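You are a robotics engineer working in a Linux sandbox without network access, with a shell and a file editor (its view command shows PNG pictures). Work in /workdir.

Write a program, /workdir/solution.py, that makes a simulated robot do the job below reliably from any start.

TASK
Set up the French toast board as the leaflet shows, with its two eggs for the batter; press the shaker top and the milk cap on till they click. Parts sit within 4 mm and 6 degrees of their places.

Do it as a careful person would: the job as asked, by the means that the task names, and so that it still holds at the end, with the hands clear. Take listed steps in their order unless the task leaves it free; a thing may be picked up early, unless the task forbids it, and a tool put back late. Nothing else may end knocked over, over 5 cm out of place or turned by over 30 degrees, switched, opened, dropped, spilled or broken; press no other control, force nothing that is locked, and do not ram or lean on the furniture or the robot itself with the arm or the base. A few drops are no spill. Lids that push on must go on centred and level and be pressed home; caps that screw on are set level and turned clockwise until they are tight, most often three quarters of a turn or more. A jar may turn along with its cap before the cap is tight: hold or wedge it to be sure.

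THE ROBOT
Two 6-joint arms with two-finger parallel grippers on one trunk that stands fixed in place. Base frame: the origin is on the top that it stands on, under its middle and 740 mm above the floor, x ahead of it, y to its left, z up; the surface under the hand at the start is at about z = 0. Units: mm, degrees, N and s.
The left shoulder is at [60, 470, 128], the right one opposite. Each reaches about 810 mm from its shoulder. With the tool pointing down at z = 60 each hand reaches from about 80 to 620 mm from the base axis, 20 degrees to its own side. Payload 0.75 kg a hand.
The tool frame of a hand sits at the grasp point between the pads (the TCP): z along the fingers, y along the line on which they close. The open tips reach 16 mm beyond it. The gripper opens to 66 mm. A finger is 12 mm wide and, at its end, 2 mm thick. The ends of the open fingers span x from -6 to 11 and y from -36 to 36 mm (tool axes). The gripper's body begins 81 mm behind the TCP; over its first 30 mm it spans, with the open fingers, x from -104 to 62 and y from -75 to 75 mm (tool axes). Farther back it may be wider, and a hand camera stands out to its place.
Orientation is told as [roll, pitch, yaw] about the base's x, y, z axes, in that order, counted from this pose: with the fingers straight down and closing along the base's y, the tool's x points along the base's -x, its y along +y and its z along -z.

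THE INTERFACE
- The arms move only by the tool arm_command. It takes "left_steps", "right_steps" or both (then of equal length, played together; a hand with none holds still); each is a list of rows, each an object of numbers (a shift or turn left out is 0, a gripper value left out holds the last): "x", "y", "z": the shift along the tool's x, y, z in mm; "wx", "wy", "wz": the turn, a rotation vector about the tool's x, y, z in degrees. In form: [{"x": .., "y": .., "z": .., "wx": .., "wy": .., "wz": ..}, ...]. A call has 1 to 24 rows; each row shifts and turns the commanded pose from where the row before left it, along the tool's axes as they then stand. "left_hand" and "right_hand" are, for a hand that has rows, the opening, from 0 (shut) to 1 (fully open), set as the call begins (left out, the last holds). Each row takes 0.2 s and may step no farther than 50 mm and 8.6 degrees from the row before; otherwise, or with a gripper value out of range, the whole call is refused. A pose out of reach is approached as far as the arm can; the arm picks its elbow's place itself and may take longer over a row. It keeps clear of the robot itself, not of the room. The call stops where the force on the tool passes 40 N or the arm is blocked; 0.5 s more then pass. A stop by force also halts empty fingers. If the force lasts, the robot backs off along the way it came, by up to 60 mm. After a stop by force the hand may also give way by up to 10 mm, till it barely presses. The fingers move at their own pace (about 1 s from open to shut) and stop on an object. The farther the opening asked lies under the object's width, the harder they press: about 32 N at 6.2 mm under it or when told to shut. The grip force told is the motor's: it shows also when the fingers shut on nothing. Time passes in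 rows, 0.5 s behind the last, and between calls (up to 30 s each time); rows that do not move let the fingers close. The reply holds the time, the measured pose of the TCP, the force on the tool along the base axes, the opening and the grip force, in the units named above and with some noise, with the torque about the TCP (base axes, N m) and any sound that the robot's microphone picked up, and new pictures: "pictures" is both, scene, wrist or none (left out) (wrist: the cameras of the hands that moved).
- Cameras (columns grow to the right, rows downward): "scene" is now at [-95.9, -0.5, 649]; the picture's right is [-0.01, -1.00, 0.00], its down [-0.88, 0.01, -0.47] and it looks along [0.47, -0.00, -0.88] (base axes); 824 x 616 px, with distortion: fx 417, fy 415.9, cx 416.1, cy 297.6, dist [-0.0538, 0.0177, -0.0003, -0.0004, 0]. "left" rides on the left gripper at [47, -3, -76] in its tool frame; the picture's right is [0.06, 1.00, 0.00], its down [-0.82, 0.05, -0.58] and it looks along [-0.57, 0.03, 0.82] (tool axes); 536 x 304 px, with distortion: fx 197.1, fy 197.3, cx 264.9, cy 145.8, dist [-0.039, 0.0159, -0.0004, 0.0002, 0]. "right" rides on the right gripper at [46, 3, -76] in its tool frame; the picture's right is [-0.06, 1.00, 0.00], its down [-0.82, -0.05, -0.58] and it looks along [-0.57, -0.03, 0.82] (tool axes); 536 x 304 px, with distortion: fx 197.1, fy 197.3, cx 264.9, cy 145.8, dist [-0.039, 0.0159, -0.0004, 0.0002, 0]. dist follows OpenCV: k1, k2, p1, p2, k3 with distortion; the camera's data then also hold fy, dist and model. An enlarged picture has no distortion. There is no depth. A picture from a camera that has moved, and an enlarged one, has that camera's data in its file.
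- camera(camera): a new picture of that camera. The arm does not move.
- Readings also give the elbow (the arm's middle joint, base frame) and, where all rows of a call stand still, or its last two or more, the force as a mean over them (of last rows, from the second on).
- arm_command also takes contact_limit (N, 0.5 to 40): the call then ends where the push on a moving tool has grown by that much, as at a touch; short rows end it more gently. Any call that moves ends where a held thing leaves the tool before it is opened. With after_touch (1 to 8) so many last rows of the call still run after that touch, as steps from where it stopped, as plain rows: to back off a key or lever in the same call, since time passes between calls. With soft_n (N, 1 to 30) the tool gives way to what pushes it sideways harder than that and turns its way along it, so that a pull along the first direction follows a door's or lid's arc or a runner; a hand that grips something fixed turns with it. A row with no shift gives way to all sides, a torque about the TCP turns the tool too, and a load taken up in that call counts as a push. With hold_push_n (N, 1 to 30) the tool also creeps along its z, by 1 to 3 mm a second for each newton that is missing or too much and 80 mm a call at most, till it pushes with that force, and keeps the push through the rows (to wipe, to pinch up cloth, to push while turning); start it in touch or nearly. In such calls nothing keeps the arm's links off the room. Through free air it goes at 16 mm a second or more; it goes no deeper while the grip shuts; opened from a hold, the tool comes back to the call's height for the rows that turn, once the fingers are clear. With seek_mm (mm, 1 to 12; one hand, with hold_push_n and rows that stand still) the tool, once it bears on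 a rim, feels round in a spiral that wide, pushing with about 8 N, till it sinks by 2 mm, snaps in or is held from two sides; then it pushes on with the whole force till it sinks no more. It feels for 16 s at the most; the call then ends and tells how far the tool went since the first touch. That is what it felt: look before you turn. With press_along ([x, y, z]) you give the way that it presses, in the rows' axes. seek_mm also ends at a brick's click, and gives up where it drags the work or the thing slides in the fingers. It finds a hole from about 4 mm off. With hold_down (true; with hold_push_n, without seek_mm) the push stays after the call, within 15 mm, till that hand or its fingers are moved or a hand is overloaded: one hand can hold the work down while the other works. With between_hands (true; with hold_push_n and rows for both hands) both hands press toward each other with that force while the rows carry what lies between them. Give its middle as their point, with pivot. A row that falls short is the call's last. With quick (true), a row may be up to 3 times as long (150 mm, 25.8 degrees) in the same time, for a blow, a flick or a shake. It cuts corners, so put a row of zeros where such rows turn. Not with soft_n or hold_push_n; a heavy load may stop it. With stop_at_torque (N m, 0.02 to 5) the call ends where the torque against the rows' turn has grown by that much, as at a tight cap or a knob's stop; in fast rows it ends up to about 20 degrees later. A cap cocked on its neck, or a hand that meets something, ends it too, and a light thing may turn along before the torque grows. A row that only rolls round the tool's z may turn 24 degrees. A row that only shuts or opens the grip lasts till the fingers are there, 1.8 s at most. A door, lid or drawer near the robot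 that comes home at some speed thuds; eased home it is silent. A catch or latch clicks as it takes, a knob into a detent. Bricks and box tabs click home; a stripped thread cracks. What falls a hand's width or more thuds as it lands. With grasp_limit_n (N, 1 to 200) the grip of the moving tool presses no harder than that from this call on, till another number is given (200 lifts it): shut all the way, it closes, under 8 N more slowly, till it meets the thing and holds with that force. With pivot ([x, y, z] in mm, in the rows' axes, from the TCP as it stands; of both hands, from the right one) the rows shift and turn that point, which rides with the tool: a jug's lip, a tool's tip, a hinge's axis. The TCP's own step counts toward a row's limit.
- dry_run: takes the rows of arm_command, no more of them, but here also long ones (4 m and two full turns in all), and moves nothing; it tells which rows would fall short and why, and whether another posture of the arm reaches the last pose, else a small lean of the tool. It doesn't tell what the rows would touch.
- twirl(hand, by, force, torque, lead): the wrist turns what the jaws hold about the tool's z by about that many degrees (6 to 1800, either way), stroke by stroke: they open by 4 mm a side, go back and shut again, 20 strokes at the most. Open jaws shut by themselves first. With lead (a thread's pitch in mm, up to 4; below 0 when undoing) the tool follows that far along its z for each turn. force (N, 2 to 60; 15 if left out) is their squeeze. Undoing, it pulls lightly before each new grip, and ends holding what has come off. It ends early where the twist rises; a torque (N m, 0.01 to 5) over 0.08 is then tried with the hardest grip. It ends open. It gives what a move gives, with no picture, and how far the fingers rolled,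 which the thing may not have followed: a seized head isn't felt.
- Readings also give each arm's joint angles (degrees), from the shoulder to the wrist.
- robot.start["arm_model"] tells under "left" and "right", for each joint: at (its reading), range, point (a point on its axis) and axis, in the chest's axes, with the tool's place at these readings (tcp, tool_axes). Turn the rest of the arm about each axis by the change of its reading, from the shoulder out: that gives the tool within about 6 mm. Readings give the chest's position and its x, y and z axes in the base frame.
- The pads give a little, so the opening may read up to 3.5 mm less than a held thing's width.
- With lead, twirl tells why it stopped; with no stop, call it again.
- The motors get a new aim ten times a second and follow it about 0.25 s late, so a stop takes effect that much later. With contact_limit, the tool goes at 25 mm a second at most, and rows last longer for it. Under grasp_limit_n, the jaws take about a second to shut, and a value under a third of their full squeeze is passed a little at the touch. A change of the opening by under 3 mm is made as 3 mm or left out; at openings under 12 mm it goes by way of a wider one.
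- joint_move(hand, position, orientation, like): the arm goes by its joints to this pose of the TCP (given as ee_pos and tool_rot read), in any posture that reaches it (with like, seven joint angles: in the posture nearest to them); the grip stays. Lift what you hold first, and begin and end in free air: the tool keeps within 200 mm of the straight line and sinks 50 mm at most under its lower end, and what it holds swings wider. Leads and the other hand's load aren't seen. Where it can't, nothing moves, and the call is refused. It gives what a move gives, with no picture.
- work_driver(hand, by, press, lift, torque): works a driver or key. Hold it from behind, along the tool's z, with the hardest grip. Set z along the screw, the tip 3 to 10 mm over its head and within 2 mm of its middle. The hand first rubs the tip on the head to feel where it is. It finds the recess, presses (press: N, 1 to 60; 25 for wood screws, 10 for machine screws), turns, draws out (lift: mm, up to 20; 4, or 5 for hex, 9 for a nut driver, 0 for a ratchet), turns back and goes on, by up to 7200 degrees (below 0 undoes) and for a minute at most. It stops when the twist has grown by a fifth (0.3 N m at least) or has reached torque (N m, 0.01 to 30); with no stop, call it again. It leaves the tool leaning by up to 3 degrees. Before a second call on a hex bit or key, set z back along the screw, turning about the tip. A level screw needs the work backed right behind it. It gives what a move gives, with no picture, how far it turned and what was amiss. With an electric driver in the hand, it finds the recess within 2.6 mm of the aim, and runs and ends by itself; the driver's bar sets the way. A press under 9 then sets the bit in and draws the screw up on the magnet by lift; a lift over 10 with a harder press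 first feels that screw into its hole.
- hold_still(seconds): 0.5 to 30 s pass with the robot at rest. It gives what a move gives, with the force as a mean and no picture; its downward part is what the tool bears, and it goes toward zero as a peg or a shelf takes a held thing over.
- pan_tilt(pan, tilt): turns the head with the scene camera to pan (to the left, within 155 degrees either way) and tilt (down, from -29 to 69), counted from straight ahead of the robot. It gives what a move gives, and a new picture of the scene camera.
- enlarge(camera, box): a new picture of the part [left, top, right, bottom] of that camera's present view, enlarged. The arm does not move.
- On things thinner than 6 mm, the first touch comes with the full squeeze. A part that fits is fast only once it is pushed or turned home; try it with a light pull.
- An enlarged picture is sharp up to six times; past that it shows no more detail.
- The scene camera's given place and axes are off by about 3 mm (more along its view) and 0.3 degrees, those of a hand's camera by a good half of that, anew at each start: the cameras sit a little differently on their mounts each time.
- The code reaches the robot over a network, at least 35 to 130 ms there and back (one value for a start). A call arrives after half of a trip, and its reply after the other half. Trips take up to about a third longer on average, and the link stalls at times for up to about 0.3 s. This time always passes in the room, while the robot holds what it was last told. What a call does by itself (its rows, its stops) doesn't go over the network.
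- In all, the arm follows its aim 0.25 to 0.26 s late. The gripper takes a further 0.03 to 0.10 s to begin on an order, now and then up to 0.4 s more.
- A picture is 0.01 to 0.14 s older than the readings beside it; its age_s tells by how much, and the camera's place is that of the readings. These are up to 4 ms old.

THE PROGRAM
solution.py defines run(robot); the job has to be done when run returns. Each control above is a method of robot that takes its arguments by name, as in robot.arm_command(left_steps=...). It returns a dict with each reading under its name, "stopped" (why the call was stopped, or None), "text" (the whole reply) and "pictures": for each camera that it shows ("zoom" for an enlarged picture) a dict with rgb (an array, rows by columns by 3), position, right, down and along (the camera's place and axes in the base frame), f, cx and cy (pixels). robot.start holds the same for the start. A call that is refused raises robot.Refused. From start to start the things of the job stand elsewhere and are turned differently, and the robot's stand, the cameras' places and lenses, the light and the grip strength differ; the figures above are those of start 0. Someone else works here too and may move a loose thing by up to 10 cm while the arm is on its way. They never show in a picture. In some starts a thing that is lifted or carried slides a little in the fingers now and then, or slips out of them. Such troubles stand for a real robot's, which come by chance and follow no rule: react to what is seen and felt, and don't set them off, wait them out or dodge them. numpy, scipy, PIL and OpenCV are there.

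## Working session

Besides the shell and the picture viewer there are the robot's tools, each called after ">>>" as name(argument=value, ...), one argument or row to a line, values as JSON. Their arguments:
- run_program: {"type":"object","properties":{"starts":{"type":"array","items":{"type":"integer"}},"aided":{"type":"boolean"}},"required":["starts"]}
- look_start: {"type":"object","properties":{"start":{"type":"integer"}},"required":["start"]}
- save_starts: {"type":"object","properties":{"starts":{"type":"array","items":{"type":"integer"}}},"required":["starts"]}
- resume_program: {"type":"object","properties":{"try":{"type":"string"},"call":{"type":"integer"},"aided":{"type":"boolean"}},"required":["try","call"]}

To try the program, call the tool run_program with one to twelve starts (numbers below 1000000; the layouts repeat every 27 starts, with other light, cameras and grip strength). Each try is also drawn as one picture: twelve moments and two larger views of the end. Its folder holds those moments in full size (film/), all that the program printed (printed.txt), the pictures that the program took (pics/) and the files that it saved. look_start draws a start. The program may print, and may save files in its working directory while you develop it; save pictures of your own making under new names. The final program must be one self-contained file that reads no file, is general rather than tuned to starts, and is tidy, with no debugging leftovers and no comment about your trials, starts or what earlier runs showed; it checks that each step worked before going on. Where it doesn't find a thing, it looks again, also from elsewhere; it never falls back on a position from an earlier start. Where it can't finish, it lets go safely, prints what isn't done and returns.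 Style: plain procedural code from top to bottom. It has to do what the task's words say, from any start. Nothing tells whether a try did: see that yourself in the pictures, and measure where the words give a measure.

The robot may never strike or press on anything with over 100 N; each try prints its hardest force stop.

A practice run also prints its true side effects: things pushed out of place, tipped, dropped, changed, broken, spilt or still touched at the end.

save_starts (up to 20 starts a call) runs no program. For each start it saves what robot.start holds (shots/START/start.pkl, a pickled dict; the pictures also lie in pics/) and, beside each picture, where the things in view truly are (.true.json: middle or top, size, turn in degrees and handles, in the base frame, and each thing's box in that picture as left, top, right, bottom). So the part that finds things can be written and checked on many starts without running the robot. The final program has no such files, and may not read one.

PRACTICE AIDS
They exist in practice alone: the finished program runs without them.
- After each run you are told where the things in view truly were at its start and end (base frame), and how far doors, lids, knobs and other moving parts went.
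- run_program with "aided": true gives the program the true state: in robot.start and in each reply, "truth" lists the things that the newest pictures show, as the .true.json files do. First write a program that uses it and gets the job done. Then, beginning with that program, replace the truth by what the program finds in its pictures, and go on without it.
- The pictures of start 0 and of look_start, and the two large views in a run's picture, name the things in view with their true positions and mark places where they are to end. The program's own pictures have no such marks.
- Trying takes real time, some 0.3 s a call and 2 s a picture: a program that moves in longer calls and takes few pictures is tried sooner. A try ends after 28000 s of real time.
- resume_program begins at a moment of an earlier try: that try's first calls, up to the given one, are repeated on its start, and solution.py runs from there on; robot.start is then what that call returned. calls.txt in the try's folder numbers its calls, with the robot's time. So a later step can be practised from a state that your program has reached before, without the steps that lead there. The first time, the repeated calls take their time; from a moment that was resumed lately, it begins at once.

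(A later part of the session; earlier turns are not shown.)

View /workdir/shots/0/pics/000_scene.png

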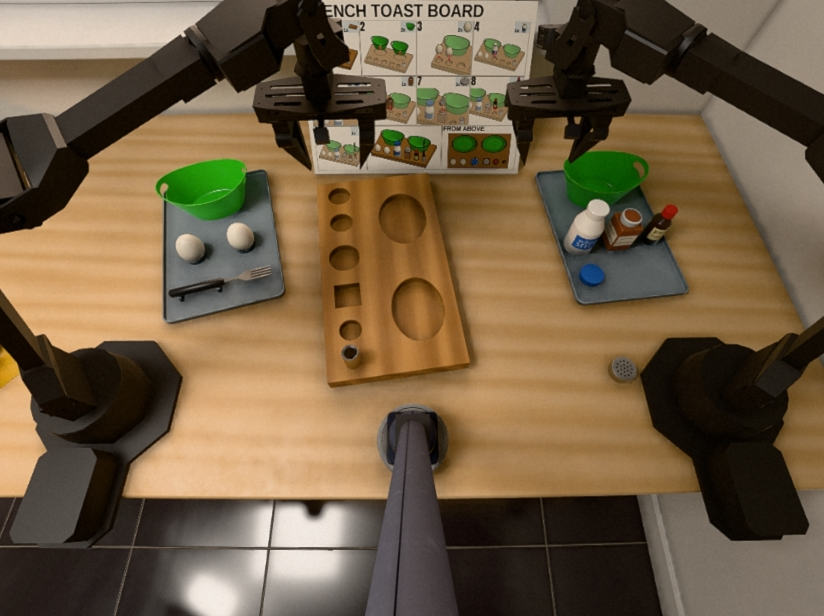

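View /workdir/dev/sheet0.png

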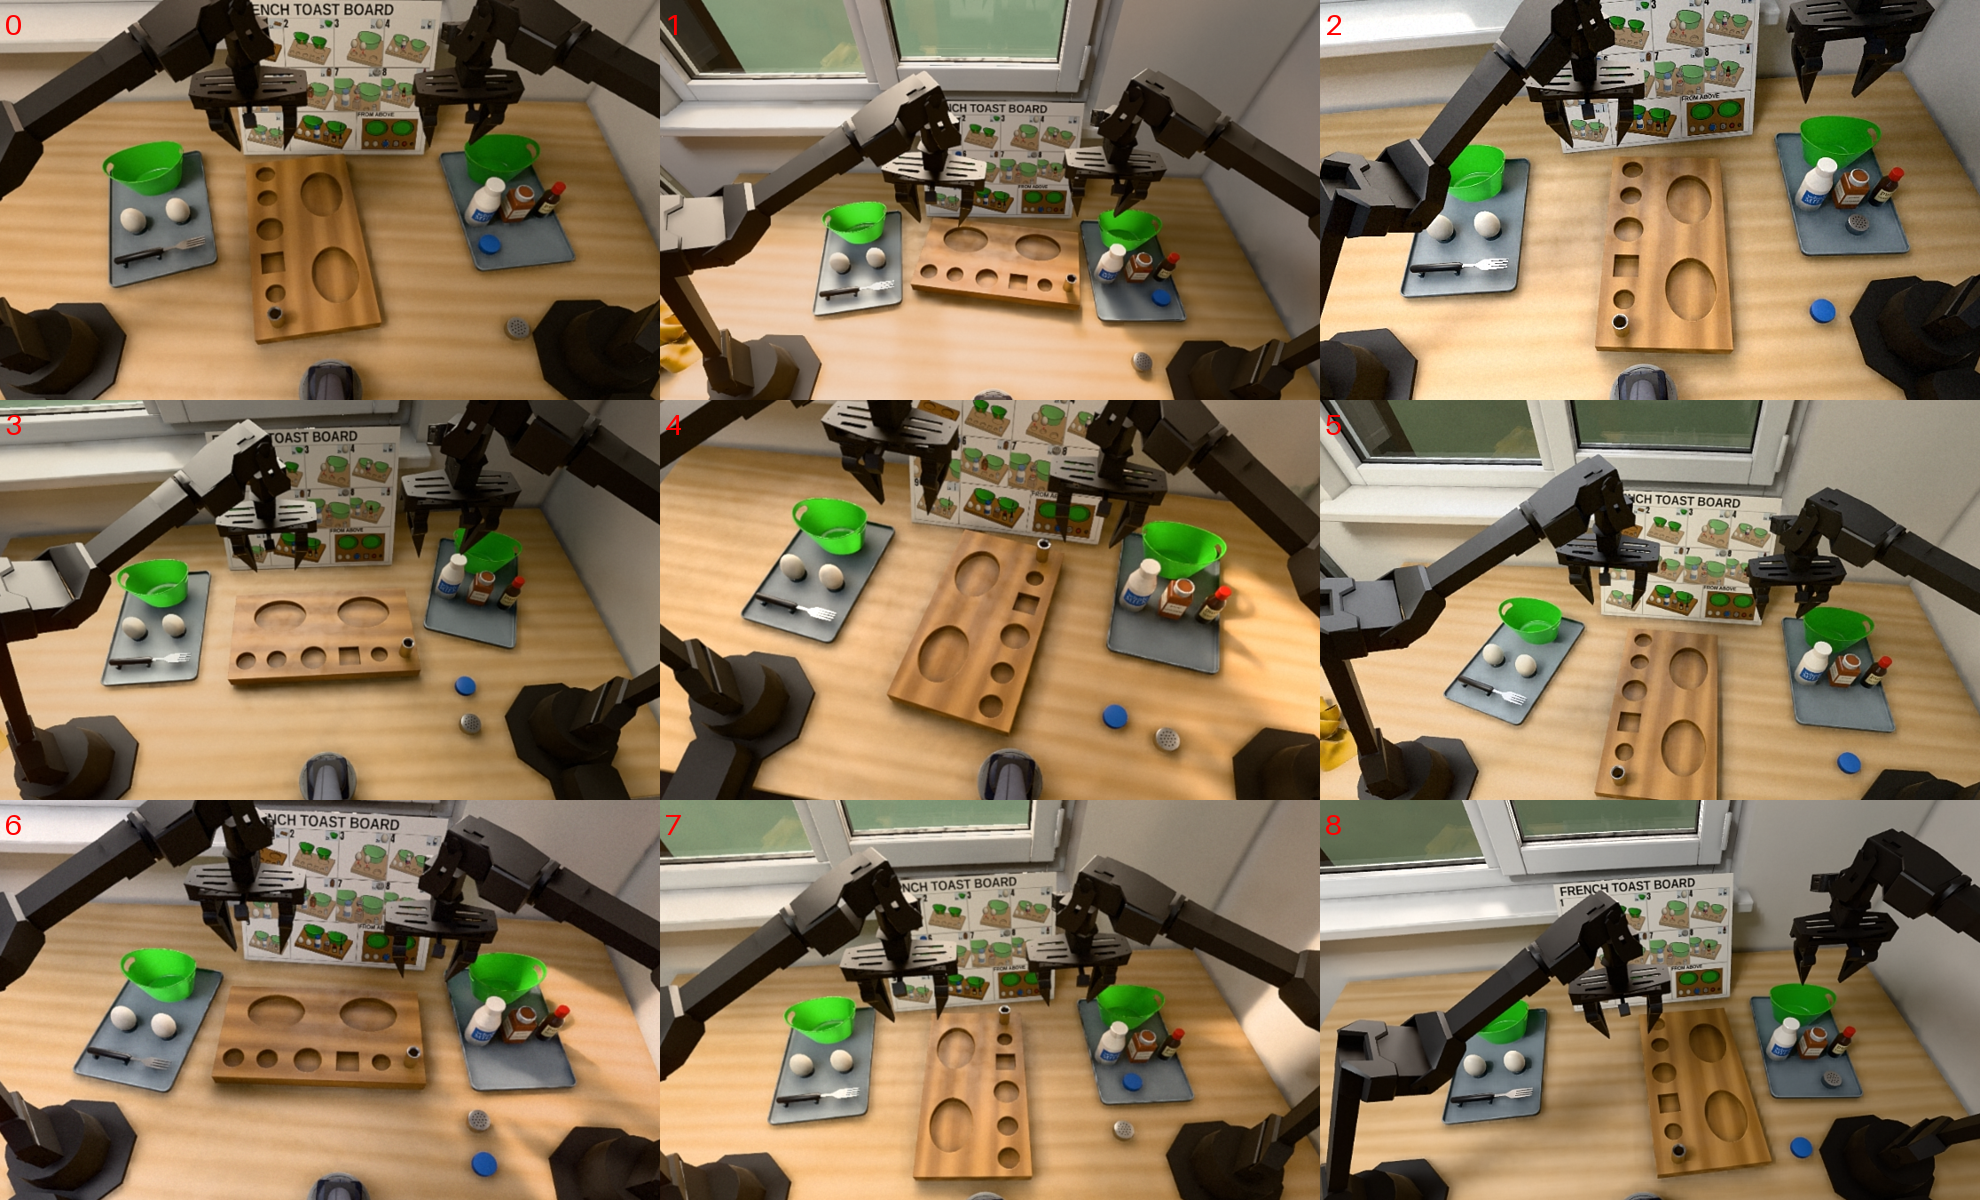

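View /workdir/dev/sheet1.png

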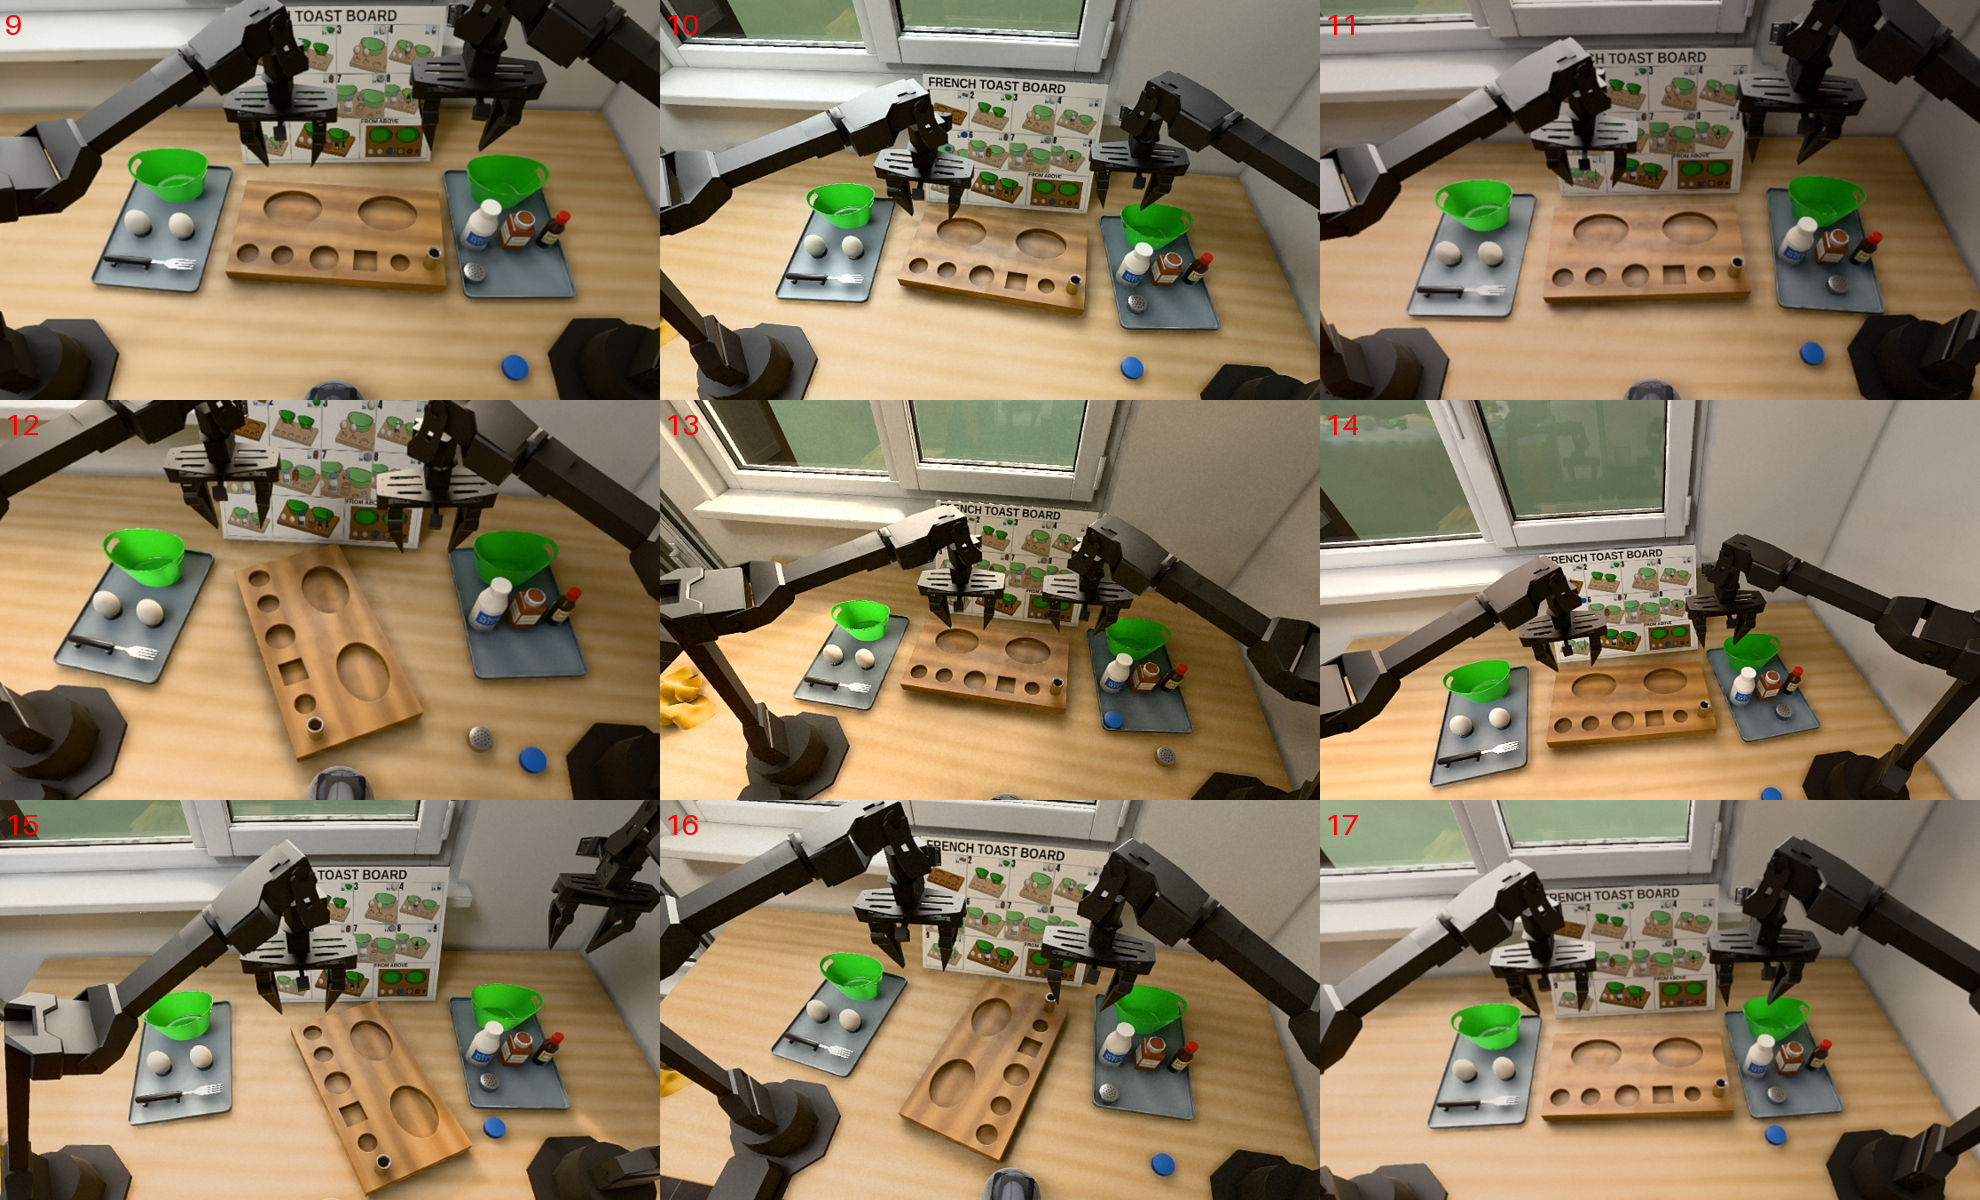

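View /workdir/dev/sheet2.png

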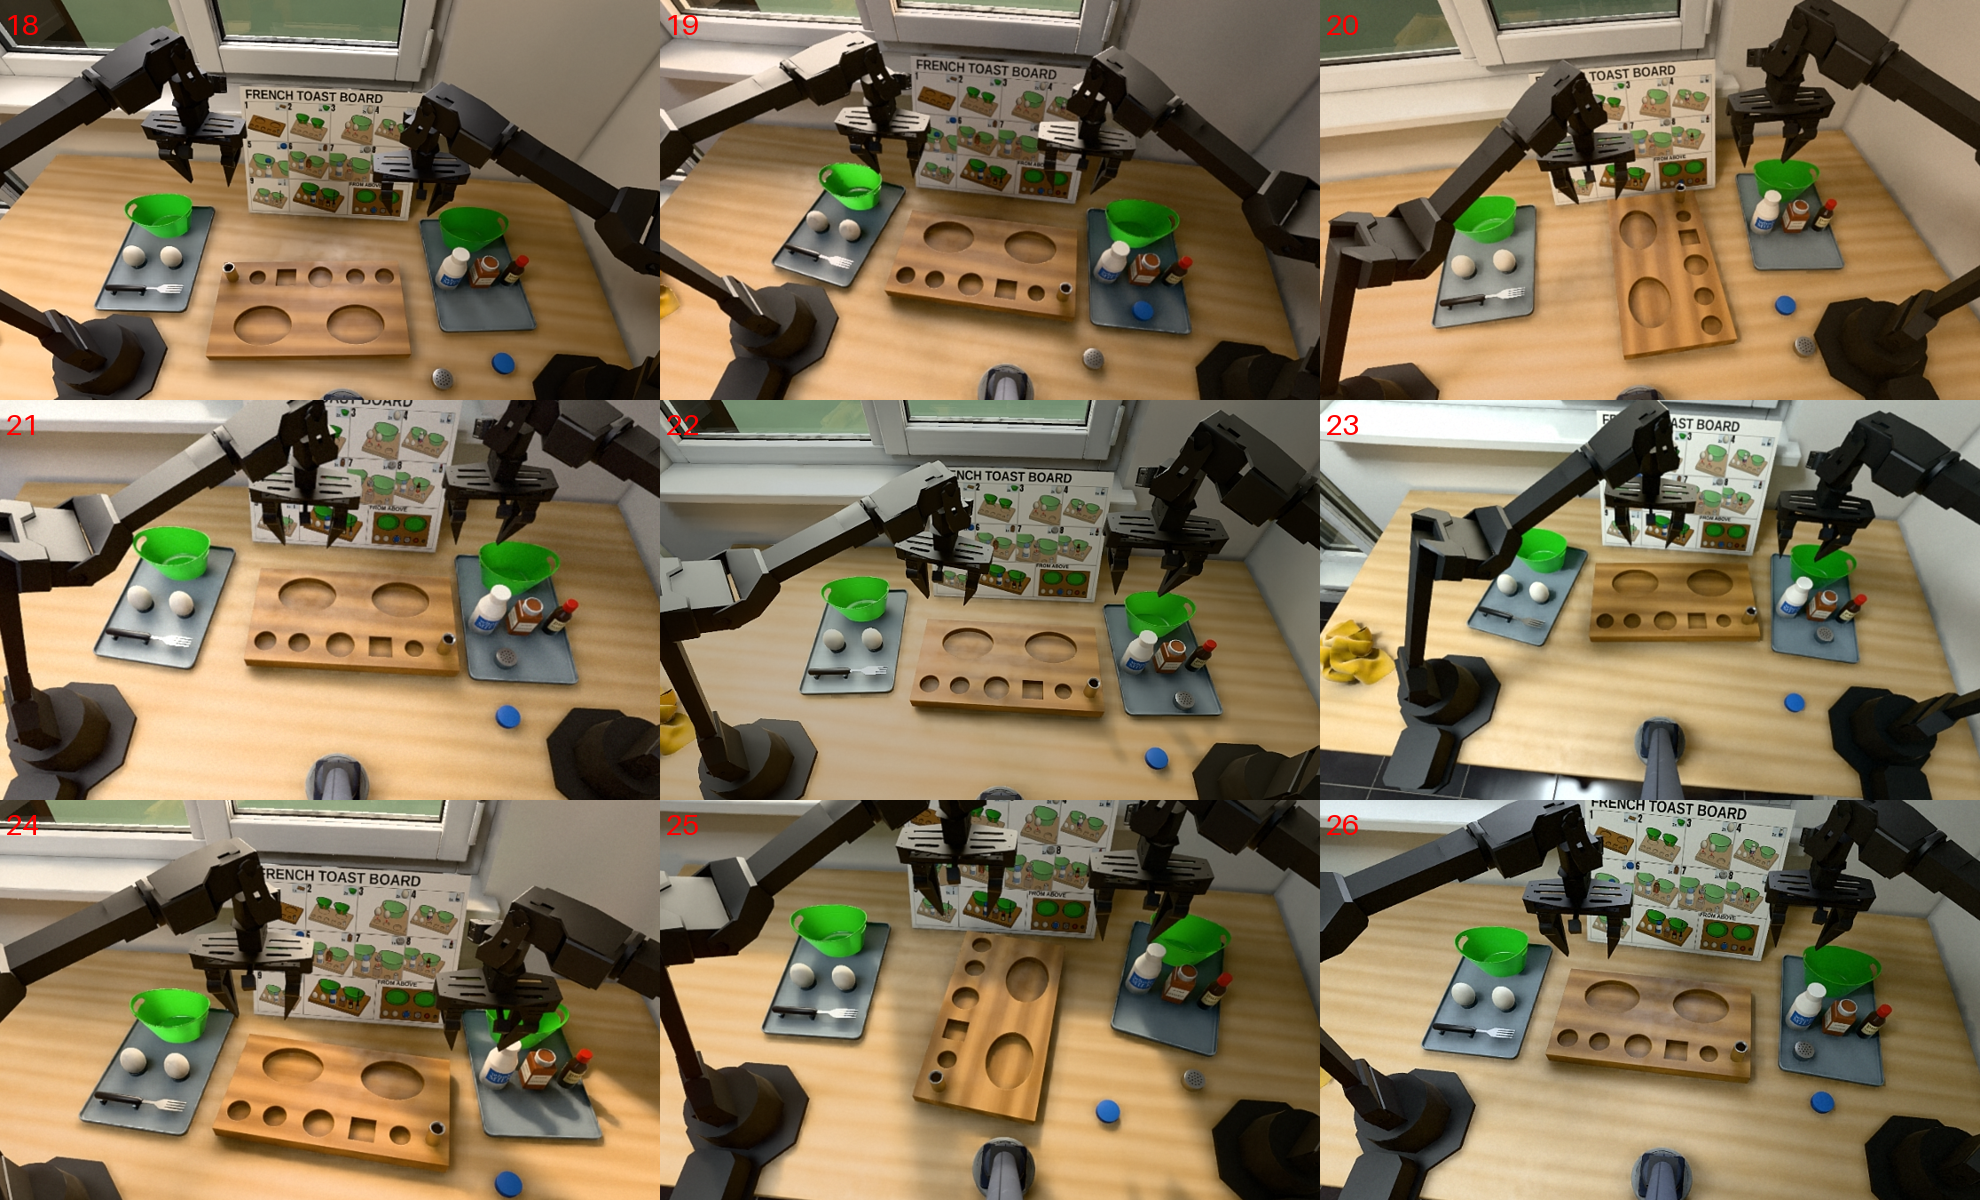

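```bash
cd /workdir; cat > solution.py <<'EOF'
import numpy as np
from PIL import Image
def run(robot):
    s = robot.start
    r = robot.joint_move(hand="left", position=[200, 560, 260], orientation=[0,0,0])
    print(r["text"])
    r = robot.joint_move(hand="right", position=[250, -480, 300], orientation=[0,0,0])
    print(r["text"])
    r = robot.pan_tilt(pan=0, tilt=45)
    print(r["text"])
    cam = r["pictures"]["scene"]
    def px(p):
        d = np.array(p,float)-cam["position"]
        return cam["cx"]+cam["f"]*d@cam["right"]/(d@cam["along"]), cam["cy"]+cam["f"]*d@cam["down"]/(d@cam["along"])
    th = {t["name"]:t for t in r["truth"]} if isinstance(r["truth"],list) else r["truth"]
    print(r["truth"])
    b = th["french toast board leaflet"]["box"]
    z = robot.enlarge(camera="scene", box=b)
    print(z["text"], {k:v for k,v in z["pictures"]["zoom"].items() if k!="rgb"}, z["pictures"]["zoom"]["rgb"].shape)
    w=(b[2]-b[0]); h=b[3]-b[1]
    for i in range(2):
        for j in range(2):
            z = robot.enlarge(camera="scene", box=[int(b[0]+i*w*0.45), int(b[1]+j*h*0.45), int(b[0]+i*w*0.45+w*0.55), int(b[1]+j*h*0.45+h*0.55)])
    for n in ["station board","egg tray","milk and spice tray","shaker top"]:
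        b = th[n]["box"]
        z = robot.enlarge(camera="scene", box=[b[0]-20,b[1]-30,b[2]+20,b[3]+10])
        print(z["text"], {k:v for k,v in z["pictures"]["zoom"].items() if k!="rgb"}, z["pictures"]["zoom"]["rgb"].shape)
EOF
python3 - <<'EOF'
import json,pickle,numpy as np
np.set_printoptions(linewidth=200,suppress=True)
for s in range(40):
    t=json.load(open(f'/workdir/shots/{s}/pics/000_scene.true.json'))['things']
    d=pickle.load(open(f'/workdir/shots/{s}/start.pkl','rb'))
    c=d['pictures']['scene']
    o=[]
    for n in ['station board','egg tray','milk and spice tray','milk bottle cap','shaker top','french toast board leaflet']:
        for x in t:
            if x['name']==n: o.append('%4d %4d %4d|'%(x['centre'][0],x['centre'][1],x['yaw']))
    print('%2d'%s,' '.join(o),c['position'],c['f'],d['head pan, tilt'])
EOF
```

```text
 0  298   48 -172|  369  362  -74|  390 -374  -84|  284 -321  138|  108 -337 -129|  630  -10  -90| [-95.9  -0.5 649. ] 417.0 [-0.4, 62.2]
 1  372  -11  -97|  380  350  -79|  365 -345  -90|  270 -403  -21|  114 -316   41|  630  -10  -90| [-87.9   1.1 657.6] 348.4 [0.9, 55.0]
 2  273  -65  172|  369  307  -92|  373 -433  -95|  116 -321   61|  280 -440   73|  631  -81  -88| [-96.4  -7.  648.9] 445.4 [-6.3, 62.3]
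 3  321  -10  -91|  386  370  -90|  433 -393 -111|  173 -302   72|   90 -289   42|  630    5  -92| [-96.1  -4.9 649.1] 377.0 [-4.3, 62.2]
 4  292   91   -9|  368  452  -98|  416 -264  -96|  142 -165  -35|  113 -253 -142|  630   90  -90| [-99.3   9.9 646.7] 437.1 [9.3, 64.3]
 5  270   11  178|  379  371 -106|  402 -379  -92|  171 -360  -26|   73 -334  -40|  631  -16  -91| [-87.1   5.7 658.8] 384.4 [4.4, 54.0]
 6  330   51  -89|  356  410  -99|  389 -335  -85|   85 -249  171|  163 -247  -28|  631   35  -91| [-94.3   3.5 650.7] 425.8 [3.0, 60.8]
 7  282    6   -4|  383  350  -87|  372 -373  -92|  268 -345  164|  157 -293 -158|  628   -2  -88| [-89.8  -5.6 655.7] 382.5 [-4.5, 56.6]
 8  282 -141 -179|  391  310  -89|  370 -424  -96|  109 -331  154|  255 -452  -96|  634  -71  -88| [-89.6  -6.9 655.9] 373.5 [-5.6, 56.4]
 9  342  -10  -94|  379  340  -95|  359 -345  -90|   76 -302  109|  253 -262 -129|  637   -6  -89| [-93.3  -0.3 651.6] 443.3 [-0.3, 60.0]
10  374   37  -95|  382  418  -87|  383 -325  -86|  140 -243   19|  279 -268   28|  637   29  -91| [-88.5   6.8 657.2] 388.2 [5.4, 55.3]
11  321    3  -90|  340  367  -92|  330 -373  -96|   93 -296  -48|  229 -380 -160|  580  -10  -90| [-92.5  -1.8 652.5] 412.0 [-1.5, 59.2]
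12  288   56 -155|  344  420  -98|  396 -315  -84|   91 -309  -87|  119 -224   -6|  632   81  -89| [-95.8   4.9 649.3] 459.3 [4.4, 62.0]
13  368   95  -91|  346  457  -91|  390 -281  -84|  251 -214  -40|  181 -324  -20|  634   75  -90| [-88.5  11.2 657.9] 343.2 [9.0, 54.8]
14  369  -15  -92|  366  357  -83|  379 -366  -87|   87 -289  -92|  284 -397   80|  633  -22  -90| [-82.7 -10.4 665.6] 340.5 [-7.6, 48.9]
15  287  -89 -158|  370  325  -81|  381 -402  -93|  186 -327  -12|  287 -339  -94|  630  -60  -90| [-89.6  -1.5 655.7] 399.2 [-1.2, 56.5]
16  284   84  -15|  354  466  -99|  365 -245  -90|  110 -278 -152|  240 -171 -165|  636  105  -90| [-94.   11.5 651.9] 379.9 [9.9, 59.7]
17  341   -6  -93|  392  341  -91|  365 -345  -90|  170 -282  -85|  258 -307   26|  630  -10  -90| [-88.2  -5.7 657.4] 380.0 [-4.5, 55.1]
18  217   86   96|  329  473  -86|  355 -281  -84|  134 -314 -117|   91 -187  -54|  585   79  -88| [-89.9   6.8 655.7] 369.0 [5.5, 56.6]
19  275   79  -90|  337  449  -99|  318 -258  -88|  205 -267  -24|   89 -162   -4|  580   90  -90| [-94.3   9.3 651.3] 367.2 [8.0, 60.2]
20  310  -93    0|  385  301  -89|  406 -419  -98|  173 -332    2|   79 -336   46|  630  -60  -90| [-91.3 -10.4 654.6] 384.8 [-8.6, 57.4]
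21  327  -16  -90|  366  374  -96|  365 -345  -90|  139 -302   79|  256 -313  -50|  629   10  -91| [-97.    3.3 648.2] 424.0 [3.0, 63.0]
22  322   -3  -91|  387  362  -85|  375 -351  -87|  126 -301 -170|  253 -381   34|  630  -10  -90| [-90.3   3.8 655. ] 382.4 [3.2, 57.2]
23  354   -8  -85|  373  366 -101|  383 -366  -94|  113 -291  130|  289 -379   68|  630  -10  -90| [-101.1    5.   644.6] 339.3 [4.8, 66.3]
24  331   45  -94|  385  401  -93|  441 -314  -87|  195 -247  151|  150 -326 -142|  630   40  -90| [-85.8   7.9 660.9] 465.0 [6.0, 52.4]
25  298   35  172|  384  404  -90|  421 -331 -104|  121 -180 -119|  194 -343   57|  630   40  -90| [-99.6   4.9 645.9] 417.1 [4.7, 65.1]
26  317   47  -91|  361  416  -91|  383 -330  -95|  176 -294   21|  283 -264  -28|  629   18  -93| [-97.4   6.9 648.1] 406.6 [6.3, 63.1]
27  298   48 -172|  369  362  -74|  390 -374  -84|  284 -321  138|  108 -337 -129|  630  -10  -90| [-87.8   3.2 657.9] 352.7 [2.5, 54.8]
28  372  -11  -97|  380  351  -79|  365 -345  -90|  270 -403  -21|  114 -316   41|  630  -10  -90| [-91.9  -1.8 653.1] 359.5 [-1.4, 58.7]
29  273  -65  172|  369  307  -92|  373 -433  -95|  116 -321   61|  280 -440   73|  631  -81  -88| [-89.8  -5.8 655.7] 460.6 [-4.7, 56.6]
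30  321  -10  -91|  386  370  -90|  433 -394 -111|  173 -302   72|   90 -289   42|  630    5  -92| [-87.3  -4.6 658.5] 418.1 [-3.6, 54.3]
31  292   91   -9|  368  452  -98|  416 -264  -96|  142 -165  -35|  113 -253 -142|  630   90  -90| [-88.3  13.9 658.8] 386.8 [11.0, 54.0]
32  270   11  178|  378  371 -106|  402 -379  -92|  171 -360  -26|   73 -334  -40|  631  -16  -91| [-93.    1.2 651.9] 385.3 [1.1, 59.7]
33  330   51  -89|  356  410  -99|  389 -335  -85|   85 -249  171|  163 -247  -28|  631   35  -91| [-93.7   5.3 651.4] 407.1 [4.5, 60.1]
34  282    6   -4|  383  350  -87|  372 -373  -92|  268 -345  164|  157 -293 -158|  628   -2  -88| [-87.4  -0.8 658.3] 351.2 [-0.6, 54.4]
35  282 -141 -179|  391  310  -89|  370 -424  -96|  109 -331  154|  255 -452  -96|  634  -71  -88| [-94.1  -3.9 651. ] 386.2 [-3.4, 60.5]
36  342  -10  -94|  379  340  -95|  359 -345  -90|   76 -302  109|  253 -262 -129|  637   -6  -89| [-93.1   0.4 651.8] 424.4 [0.3, 59.8]
37  374   37  -95|  382  418  -87|  383 -325  -86|  140 -243   19|  279 -268   28|  637   29  -91| [-97.3   5.7 648. ] 421.6 [5.2, 63.1]
38  321    3  -90|  340  367  -92|  330 -373  -96|   93 -296  -48|  229 -380 -160|  580  -10  -90| [-89.3  -1.4 656. ] 396.1 [-1.1, 56.3]
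39  288   56 -155|  344  420  -98|  396 -315  -84|   91 -309  -87|  119 -224   -6|  632   81  -89| [-94.    6.3 651.1] 398.8 [5.5, 60.4]
```

>>> run_program(
  starts=[9],
  aided=true,
)

```text
start 9: the program crashed; ended at 6 s after 3 calls; force stops 0; side effects: none; picture: runs/003_start9/film.png
truly, at the start (base frame, mm): station board middle [342.0, -10.0, 36.0], turned -94.0 degrees; dipping tub middle [466.0, 332.0, 42.0], turned -95.0 degrees; dipping tub middle [447.0, -345.0, 42.0], turned -90.0 degrees; white egg middle [358.0, 387.0, 32.0], turned -95.0 degrees; white egg middle [350.0, 298.0, 32.0], turned -95.0 degrees; small milk bottle middle [329.0, -276.0, 59.0], turned -90.0 degrees; square cinnamon shaker middle [329.0, -350.0, 44.0], turned -90.0 degrees; vanilla bottle middle [328.0, -418.0, 49.0], turned -90.0 degrees; beating fork middle [275.0, 349.0, 18.0], turned 175.0 degrees; milk bottle cap middle [76.0, -302.0, 6.0], turned 109.0 degrees; shaker top middle [253.0, -262.0, 12.0], turned -129.0 degrees; french toast board leaflet middle [637.0, -6.0, 133.0], turned -89.0 degrees; milk and spice tray middle [359.0, -345.0, 6.0], turned -90.0 degrees; egg tray middle [379.0, 340.0, 8.0], turned -95.0 degrees
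truly, at the end (base frame, mm): station board middle [342.0, -10.0, 36.0], turned -94.0 degrees; dipping tub middle [466.0, 332.0, 42.0], turned -95.0 degrees; dipping tub middle [447.0, -345.0, 42.0], turned -90.0 degrees; white egg middle [358.0, 387.0, 32.0], turned -95.0 degrees; white egg middle [350.0, 298.0, 32.0], turned -95.0 degrees; small milk bottle middle [329.0, -276.0, 59.0], turned -90.0 degrees; square cinnamon shaker middle [329.0, -350.0, 44.0], turned -90.0 degrees; vanilla bottle middle [328.0, -418.0, 49.0], turned -90.0 degrees; beating fork middle [275.0, 349.0, 18.0], turned 175.0 degrees; milk bottle cap middle [76.0, -302.0, 6.0], turned 109.0 degrees; shaker top middle [253.0, -262.0, 12.0], turned -129.0 degrees; milk and spice tray middle [359.0, -345.0, 6.0], turned -90.0 degrees; egg tray middle [379.0, 340.0, 8.0], turned -95.0 degrees
65.9
right_grasp_force: 0.1
right_joint angles: [-2.7, -29.5, 0.0, 104.3, 0.0, 105.7, -2.8]
right_elbow: [-36.0, -466.1, 418.0]
chest position: [-0.2, 0.1, 127.8]
chest axes: [[1.0, 0.0, 0.0], [0.0, 1.0, 0.0], [0.0, 0.0, 1.0]]
head pan, tilt: [0.1, 45.0]
[{'name': 'station board', 'centre': [342.0, -10.0, 36.0], 'size': [400.0, 220.0, 72.0], 'yaw': -94.0, 'tilt': 0, 'foot_top_z': [0.0, 72.0]}, {'name': 'dipping tub', 'centre': [466.0, 332.0, 42.0], 'size': [163.0, 109.0, 77.0], 'yaw': -95.0, 'tilt': 0, 'foot_top_z': [4.0, 81.0]}, {'name': 'dipping tub', 'centre': [447.0, -345.0, 42.0], 'size': [163.0, 109.0, 77.0], 'yaw': -90.0, 'tilt': 0, 'foot_top_z': [4.0, 81.0]}, {'name': 'white egg', 'centre': [358.0, 387.0, 32.0], 'size': [43.0, 43.0, 56.0], 'yaw': -95.0, 'tilt': 0, 'foot_top_z': [4.0, 60.0]}, {'name': 'white egg', 'centre': [350.0, 298.0, 32.0], 'size': [43.0, 43.0, 56.0], 'yaw': -95.0, 'tilt': 0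, 'foot_top_z': [4.0, 60.0]}, {'name': 'small milk bottle', 'centre': [329.0, -276.0, 59.0], 'size': [52.0, 52.0, 110.0], 'yaw': -90.0, 'tilt': 0, 'foot_top_z': [4.0, 114.0]}, {'name': 'square cinnamon shaker', 'centre': [329.0, -350.0, 44.0], 'size': [42.0, 42.0, 79.0], 'yaw': -90.0, 'tilt': 0, 'foot_top_z': [4.0, 83.0]}, {'name': 'vanilla bottle', 'centre': [328.0, -418.0, 49.0], 'size': [34.0, 34.0, 89.0], 'yaw': -90.0, 'tilt': 0, 'foot_top_z': [4.0, 93.0]}, {'name': 'beating fork', 'centre': [275.0, 349.0, 18.0], 'size': [15.0, 23.0, 176.0], 'yaw': 175.0, 'tilt': 90, 'foot_top_z': [9.0, 28.0]}, {'name': 'milk bottle cap', 'centre': [76.0, -302.0, 6.0], 'size': [42.0, 42.0, 12.0], 'yaw': 109.0, 'tilt': 0, 'foot_top_z': [0.0, 13.0]}, {'name': 'shaker top', 'centre': [253.0, -262.0, 12.0], 'size': [40.0, 40.0, 16.0], 'yaw': -129.0, 'tilt': 0, 'foot_top_z': [4.0, 21.0]}, {'name': 'milk and spice tray', 'centre': [359.0, -345.0, 6.0], 'size': [210.0, 310.0, 12.0], 'yaw': -90.0, 'tilt': 0, 'foot_top_z': [0.0, 12.0]}, {'name': 'egg tray', 'centre': [379.0, 340.0, 8.0], 'size': [210.0, 310.0, 16.0], 'yaw': -95.0, 'tilt': 0, 'foot_top_z': [0.0, 16.0]}]
Traceback (most recent call last):
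  File "solution.py", line 17, in run
    b = th["french toast board leaflet"]["box"]
        ~~^^^^^^^^^^^^^^^^^^^^^^^^^^^^^^
KeyError: 'french toast board leaflet'
```

```bash
cd /workdir; python3 - <<'EOF'
s=open('solution.py').read()
s=s.replace('''    b = th["french toast board leaflet"]["box"]
''','''    u0,v0=px([640,215,275]); u1,v1=px([560,-225,0]); u2,v2=px([640,-230,275])
    b=[int(u0)-10,int(v0)-10,int(u2)+10,int(v1)+10]
''')
s=s.replace('''        b = th[n]["box"]
''','''        u,v=px(th[n]["centre"]); k=max(th[n]["size"])*0.3+10
        b=[int(u-k),int(v-k*.7),int(u+k),int(v+k*.7)]
''')
s=s.replace('print(r["truth"])','pass')
open('solution.py','w').write(s)
EOF
ls -R runs
```

```text
runs:
003_start9

runs/003_start9:
calls.txt
film
film.png
pics
printed.txt
solution.py

runs/003_start9/film:
00_0s.png
01_0s.png
02_0s.png
03_5s.png
04_5s.png
05_5s.png
06_5s.png
07_5s.png
08_5s.png
09_6s.png
10_6s.png
11_6s.png

runs/003_start9/pics:
000_left.json
000_left.png
000_right.json
000_right.png
000_scene.json
000_scene.png
003_scene.json
003_scene.png
```

>>> run_program(
  starts=[9],
  aided=true,
)

```text
start 9: the program ran to its end; ended at 6 s after 12 calls; force stops 0; side effects: none; picture: runs/004_start9/film.png
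truly, at the start (base frame, mm): station board middle [342.0, -10.0, 36.0], turned -94.0 degrees; dipping tub middle [466.0, 332.0, 42.0], turned -95.0 degrees; dipping tub middle [447.0, -345.0, 42.0], turned -90.0 degrees; white egg middle [358.0, 387.0, 32.0], turned -95.0 degrees; white egg middle [350.0, 298.0, 32.0], turned -95.0 degrees; small milk bottle middle [329.0, -276.0, 59.0], turned -90.0 degrees; square cinnamon shaker middle [329.0, -350.0, 44.0], turned -90.0 degrees; vanilla bottle middle [328.0, -418.0, 49.0], turned -90.0 degrees; beating fork middle [275.0, 349.0, 18.0], turned 175.0 degrees; milk bottle cap middle [76.0, -302.0, 6.0], turned 109.0 degrees; shaker top middle [253.0, -262.0, 12.0], turned -129.0 degrees; french toast board leaflet middle [637.0, -6.0, 133.0], turned -89.0 degrees; milk and spice tray middle [359.0, -345.0, 6.0], turned -90.0 degrees; egg tray middle [379.0, 340.0, 8.0], turned -95.0 degrees
truly, at the end (base frame, mm): station board middle [342.0, -10.0, 36.0], turned -94.0 degrees; dipping tub middle [466.0, 332.0, 42.0], turned -95.0 degrees; dipping tub middle [447.0, -345.0, 42.0], turned -90.0 degrees; white egg middle [358.0, 387.0, 32.0], turned -95.0 degrees; white egg middle [350.0, 298.0, 32.0], turned -95.0 degrees; small milk bottle middle [329.0, -276.0, 59.0], turned -90.0 degrees; square cinnamon shaker middle [329.0, -350.0, 44.0], turned -90.0 degrees; vanilla bottle middle [328.0, -418.0, 49.0], turned -90.0 degrees; beating fork middle [275.0, 349.0, 18.0], turned 175.0 degrees; milk bottle cap middle [76.0, -302.0, 6.0], turned 109.0 degrees; shaker top middle [253.0, -262.0, 12.0], turned -129.0 degrees; milk and spice tray middle [359.0, -345.0, 6.0], turned -90.0 degrees; egg tray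 middle [379.0, 340.0, 8.0], turned -95.0 degrees
nger_gap: 65.9
right_grasp_force: 0.0
right_joint angles: [-2.7, -29.4, 0.0, 104.2, 0.0, 105.7, -2.7]
right_elbow: [-36.1, -466.0, 419.0]
chest position: [-0.2, 0.1, 127.8]
chest axes: [[1.0, -0.0001, 0.0], [0.0001, 1.0, 0.0], [0.0, 0.0, 1.0]]
head pan, tilt: [-0.3, 60.0]
time: 5.5
left_ee_pos: [200.7, 559.6, 258.4]
left_tool_rot: [-0.3, 0.6, -0.1]
left_wrist_force: [1.0, 0.0, 1.9]
left_wrist_torque: [0.02, 0.05, 0.05]
left_finger_gap: 65.9
left_grasp_force: 0.0
left_joint angles: [-32.3, -35.6, 0.0, 115.7, -0.1, 100.6, -32.5]
left_elbow: [-47.0, 402.1, 407.0]
right_ee_pos: [251.5, -478.9, 297.2]
right_tool_rot: [0.0, 0.5, 0.0]
right_wrist_force: [1.8, 1.4, 1.8]
right_wrist_torque: [0.01, 0.0, -0.07]
right_finger_gap: 65.9
right_grasp_force: 0.1
right_joint angles: [-2.7, -29.5, 0.0, 104.3, 0.0, 105.7, -2.8]
right_elbow: [-36.0, -466.1, 418.0]
chest position: [-0.2, 0.1, 127.8]
chest axes: [[1.0, 0.0, 0.0], [0.0, 1.0, 0.0], [0.0, 0.0, 1.0]]
head pan, tilt: [0.1, 45.0]
3.01 times; it has an f, cx and cy of its own {'position': array([-7.87e+01,  1.00e-01,  6.71e+02]), 'right': array([ 0.0013, -1.    ,  0.    ]), 'down': array([-0.7076, -0.0009, -0.7066]), 'along': array([ 0.7066,  0.0009, -0.7076]), 'f': 1334.4, 'cx': 398.2, 'cy': 488.4, 'age_s': 0.13} (613, 824, 3)
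2.71 times; it has an f, cx and cy of its own {'position': array([-7.87e+01,  1.00e-01,  6.71e+02]), 'right': array([ 0.0013, -1.    ,  0.    ]), 'down': array([-0.7076, -0.0009, -0.7066]), 'along': array([ 0.7066,  0.0009, -0.7076]), 'f': 1199.2, 'cx': 395.2, 'cy': 87.3, 'age_s': 0.13} (613, 824, 3)
3.23 times; it has an f, cx and cy of its own {'position': array([-7.87e+01,  1.00e-01,  6.71e+02]), 'right': array([ 0.0013, -1.    ,  0.    ]), 'down': array([-0.7076, -0.0009, -0.7066]), 'along': array([ 0.7066,  0.0009, -0.7076]), 'f': 1433.1, 'cx': 1040.8, 'cy': 71.4, 'age_s': 0.123} (613, 824, 3)
3.22 times; it has an f, cx and cy of its own {'position': array([-7.87e+01,  1.00e-01,  6.71e+02]), 'right': array([ 0.0013, -1.    ,  0.    ]), 'down': array([-0.7076, -0.0009, -0.7066]), 'along': array([ 0.7066,  0.0009, -0.7076]), 'f': 1427.5, 'cx': -235.2, 'cy': 38.4, 'age_s': 0.116} (613, 824, 3)
8.31 times; it has an f, cx and cy of its own {'position': array([-7.87e+01,  1.00e-01,  6.71e+02]), 'right': array([ 0.0013, -1.    ,  0.    ]), 'down': array([-0.7076, -0.0009, -0.7066]), 'along': array([ 0.7066,  0.0009, -0.7076]), 'f': 3682.8, 'cx': -986.7, 'cy': -842.1, 'age_s': 0.1} (613, 824, 3)
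```

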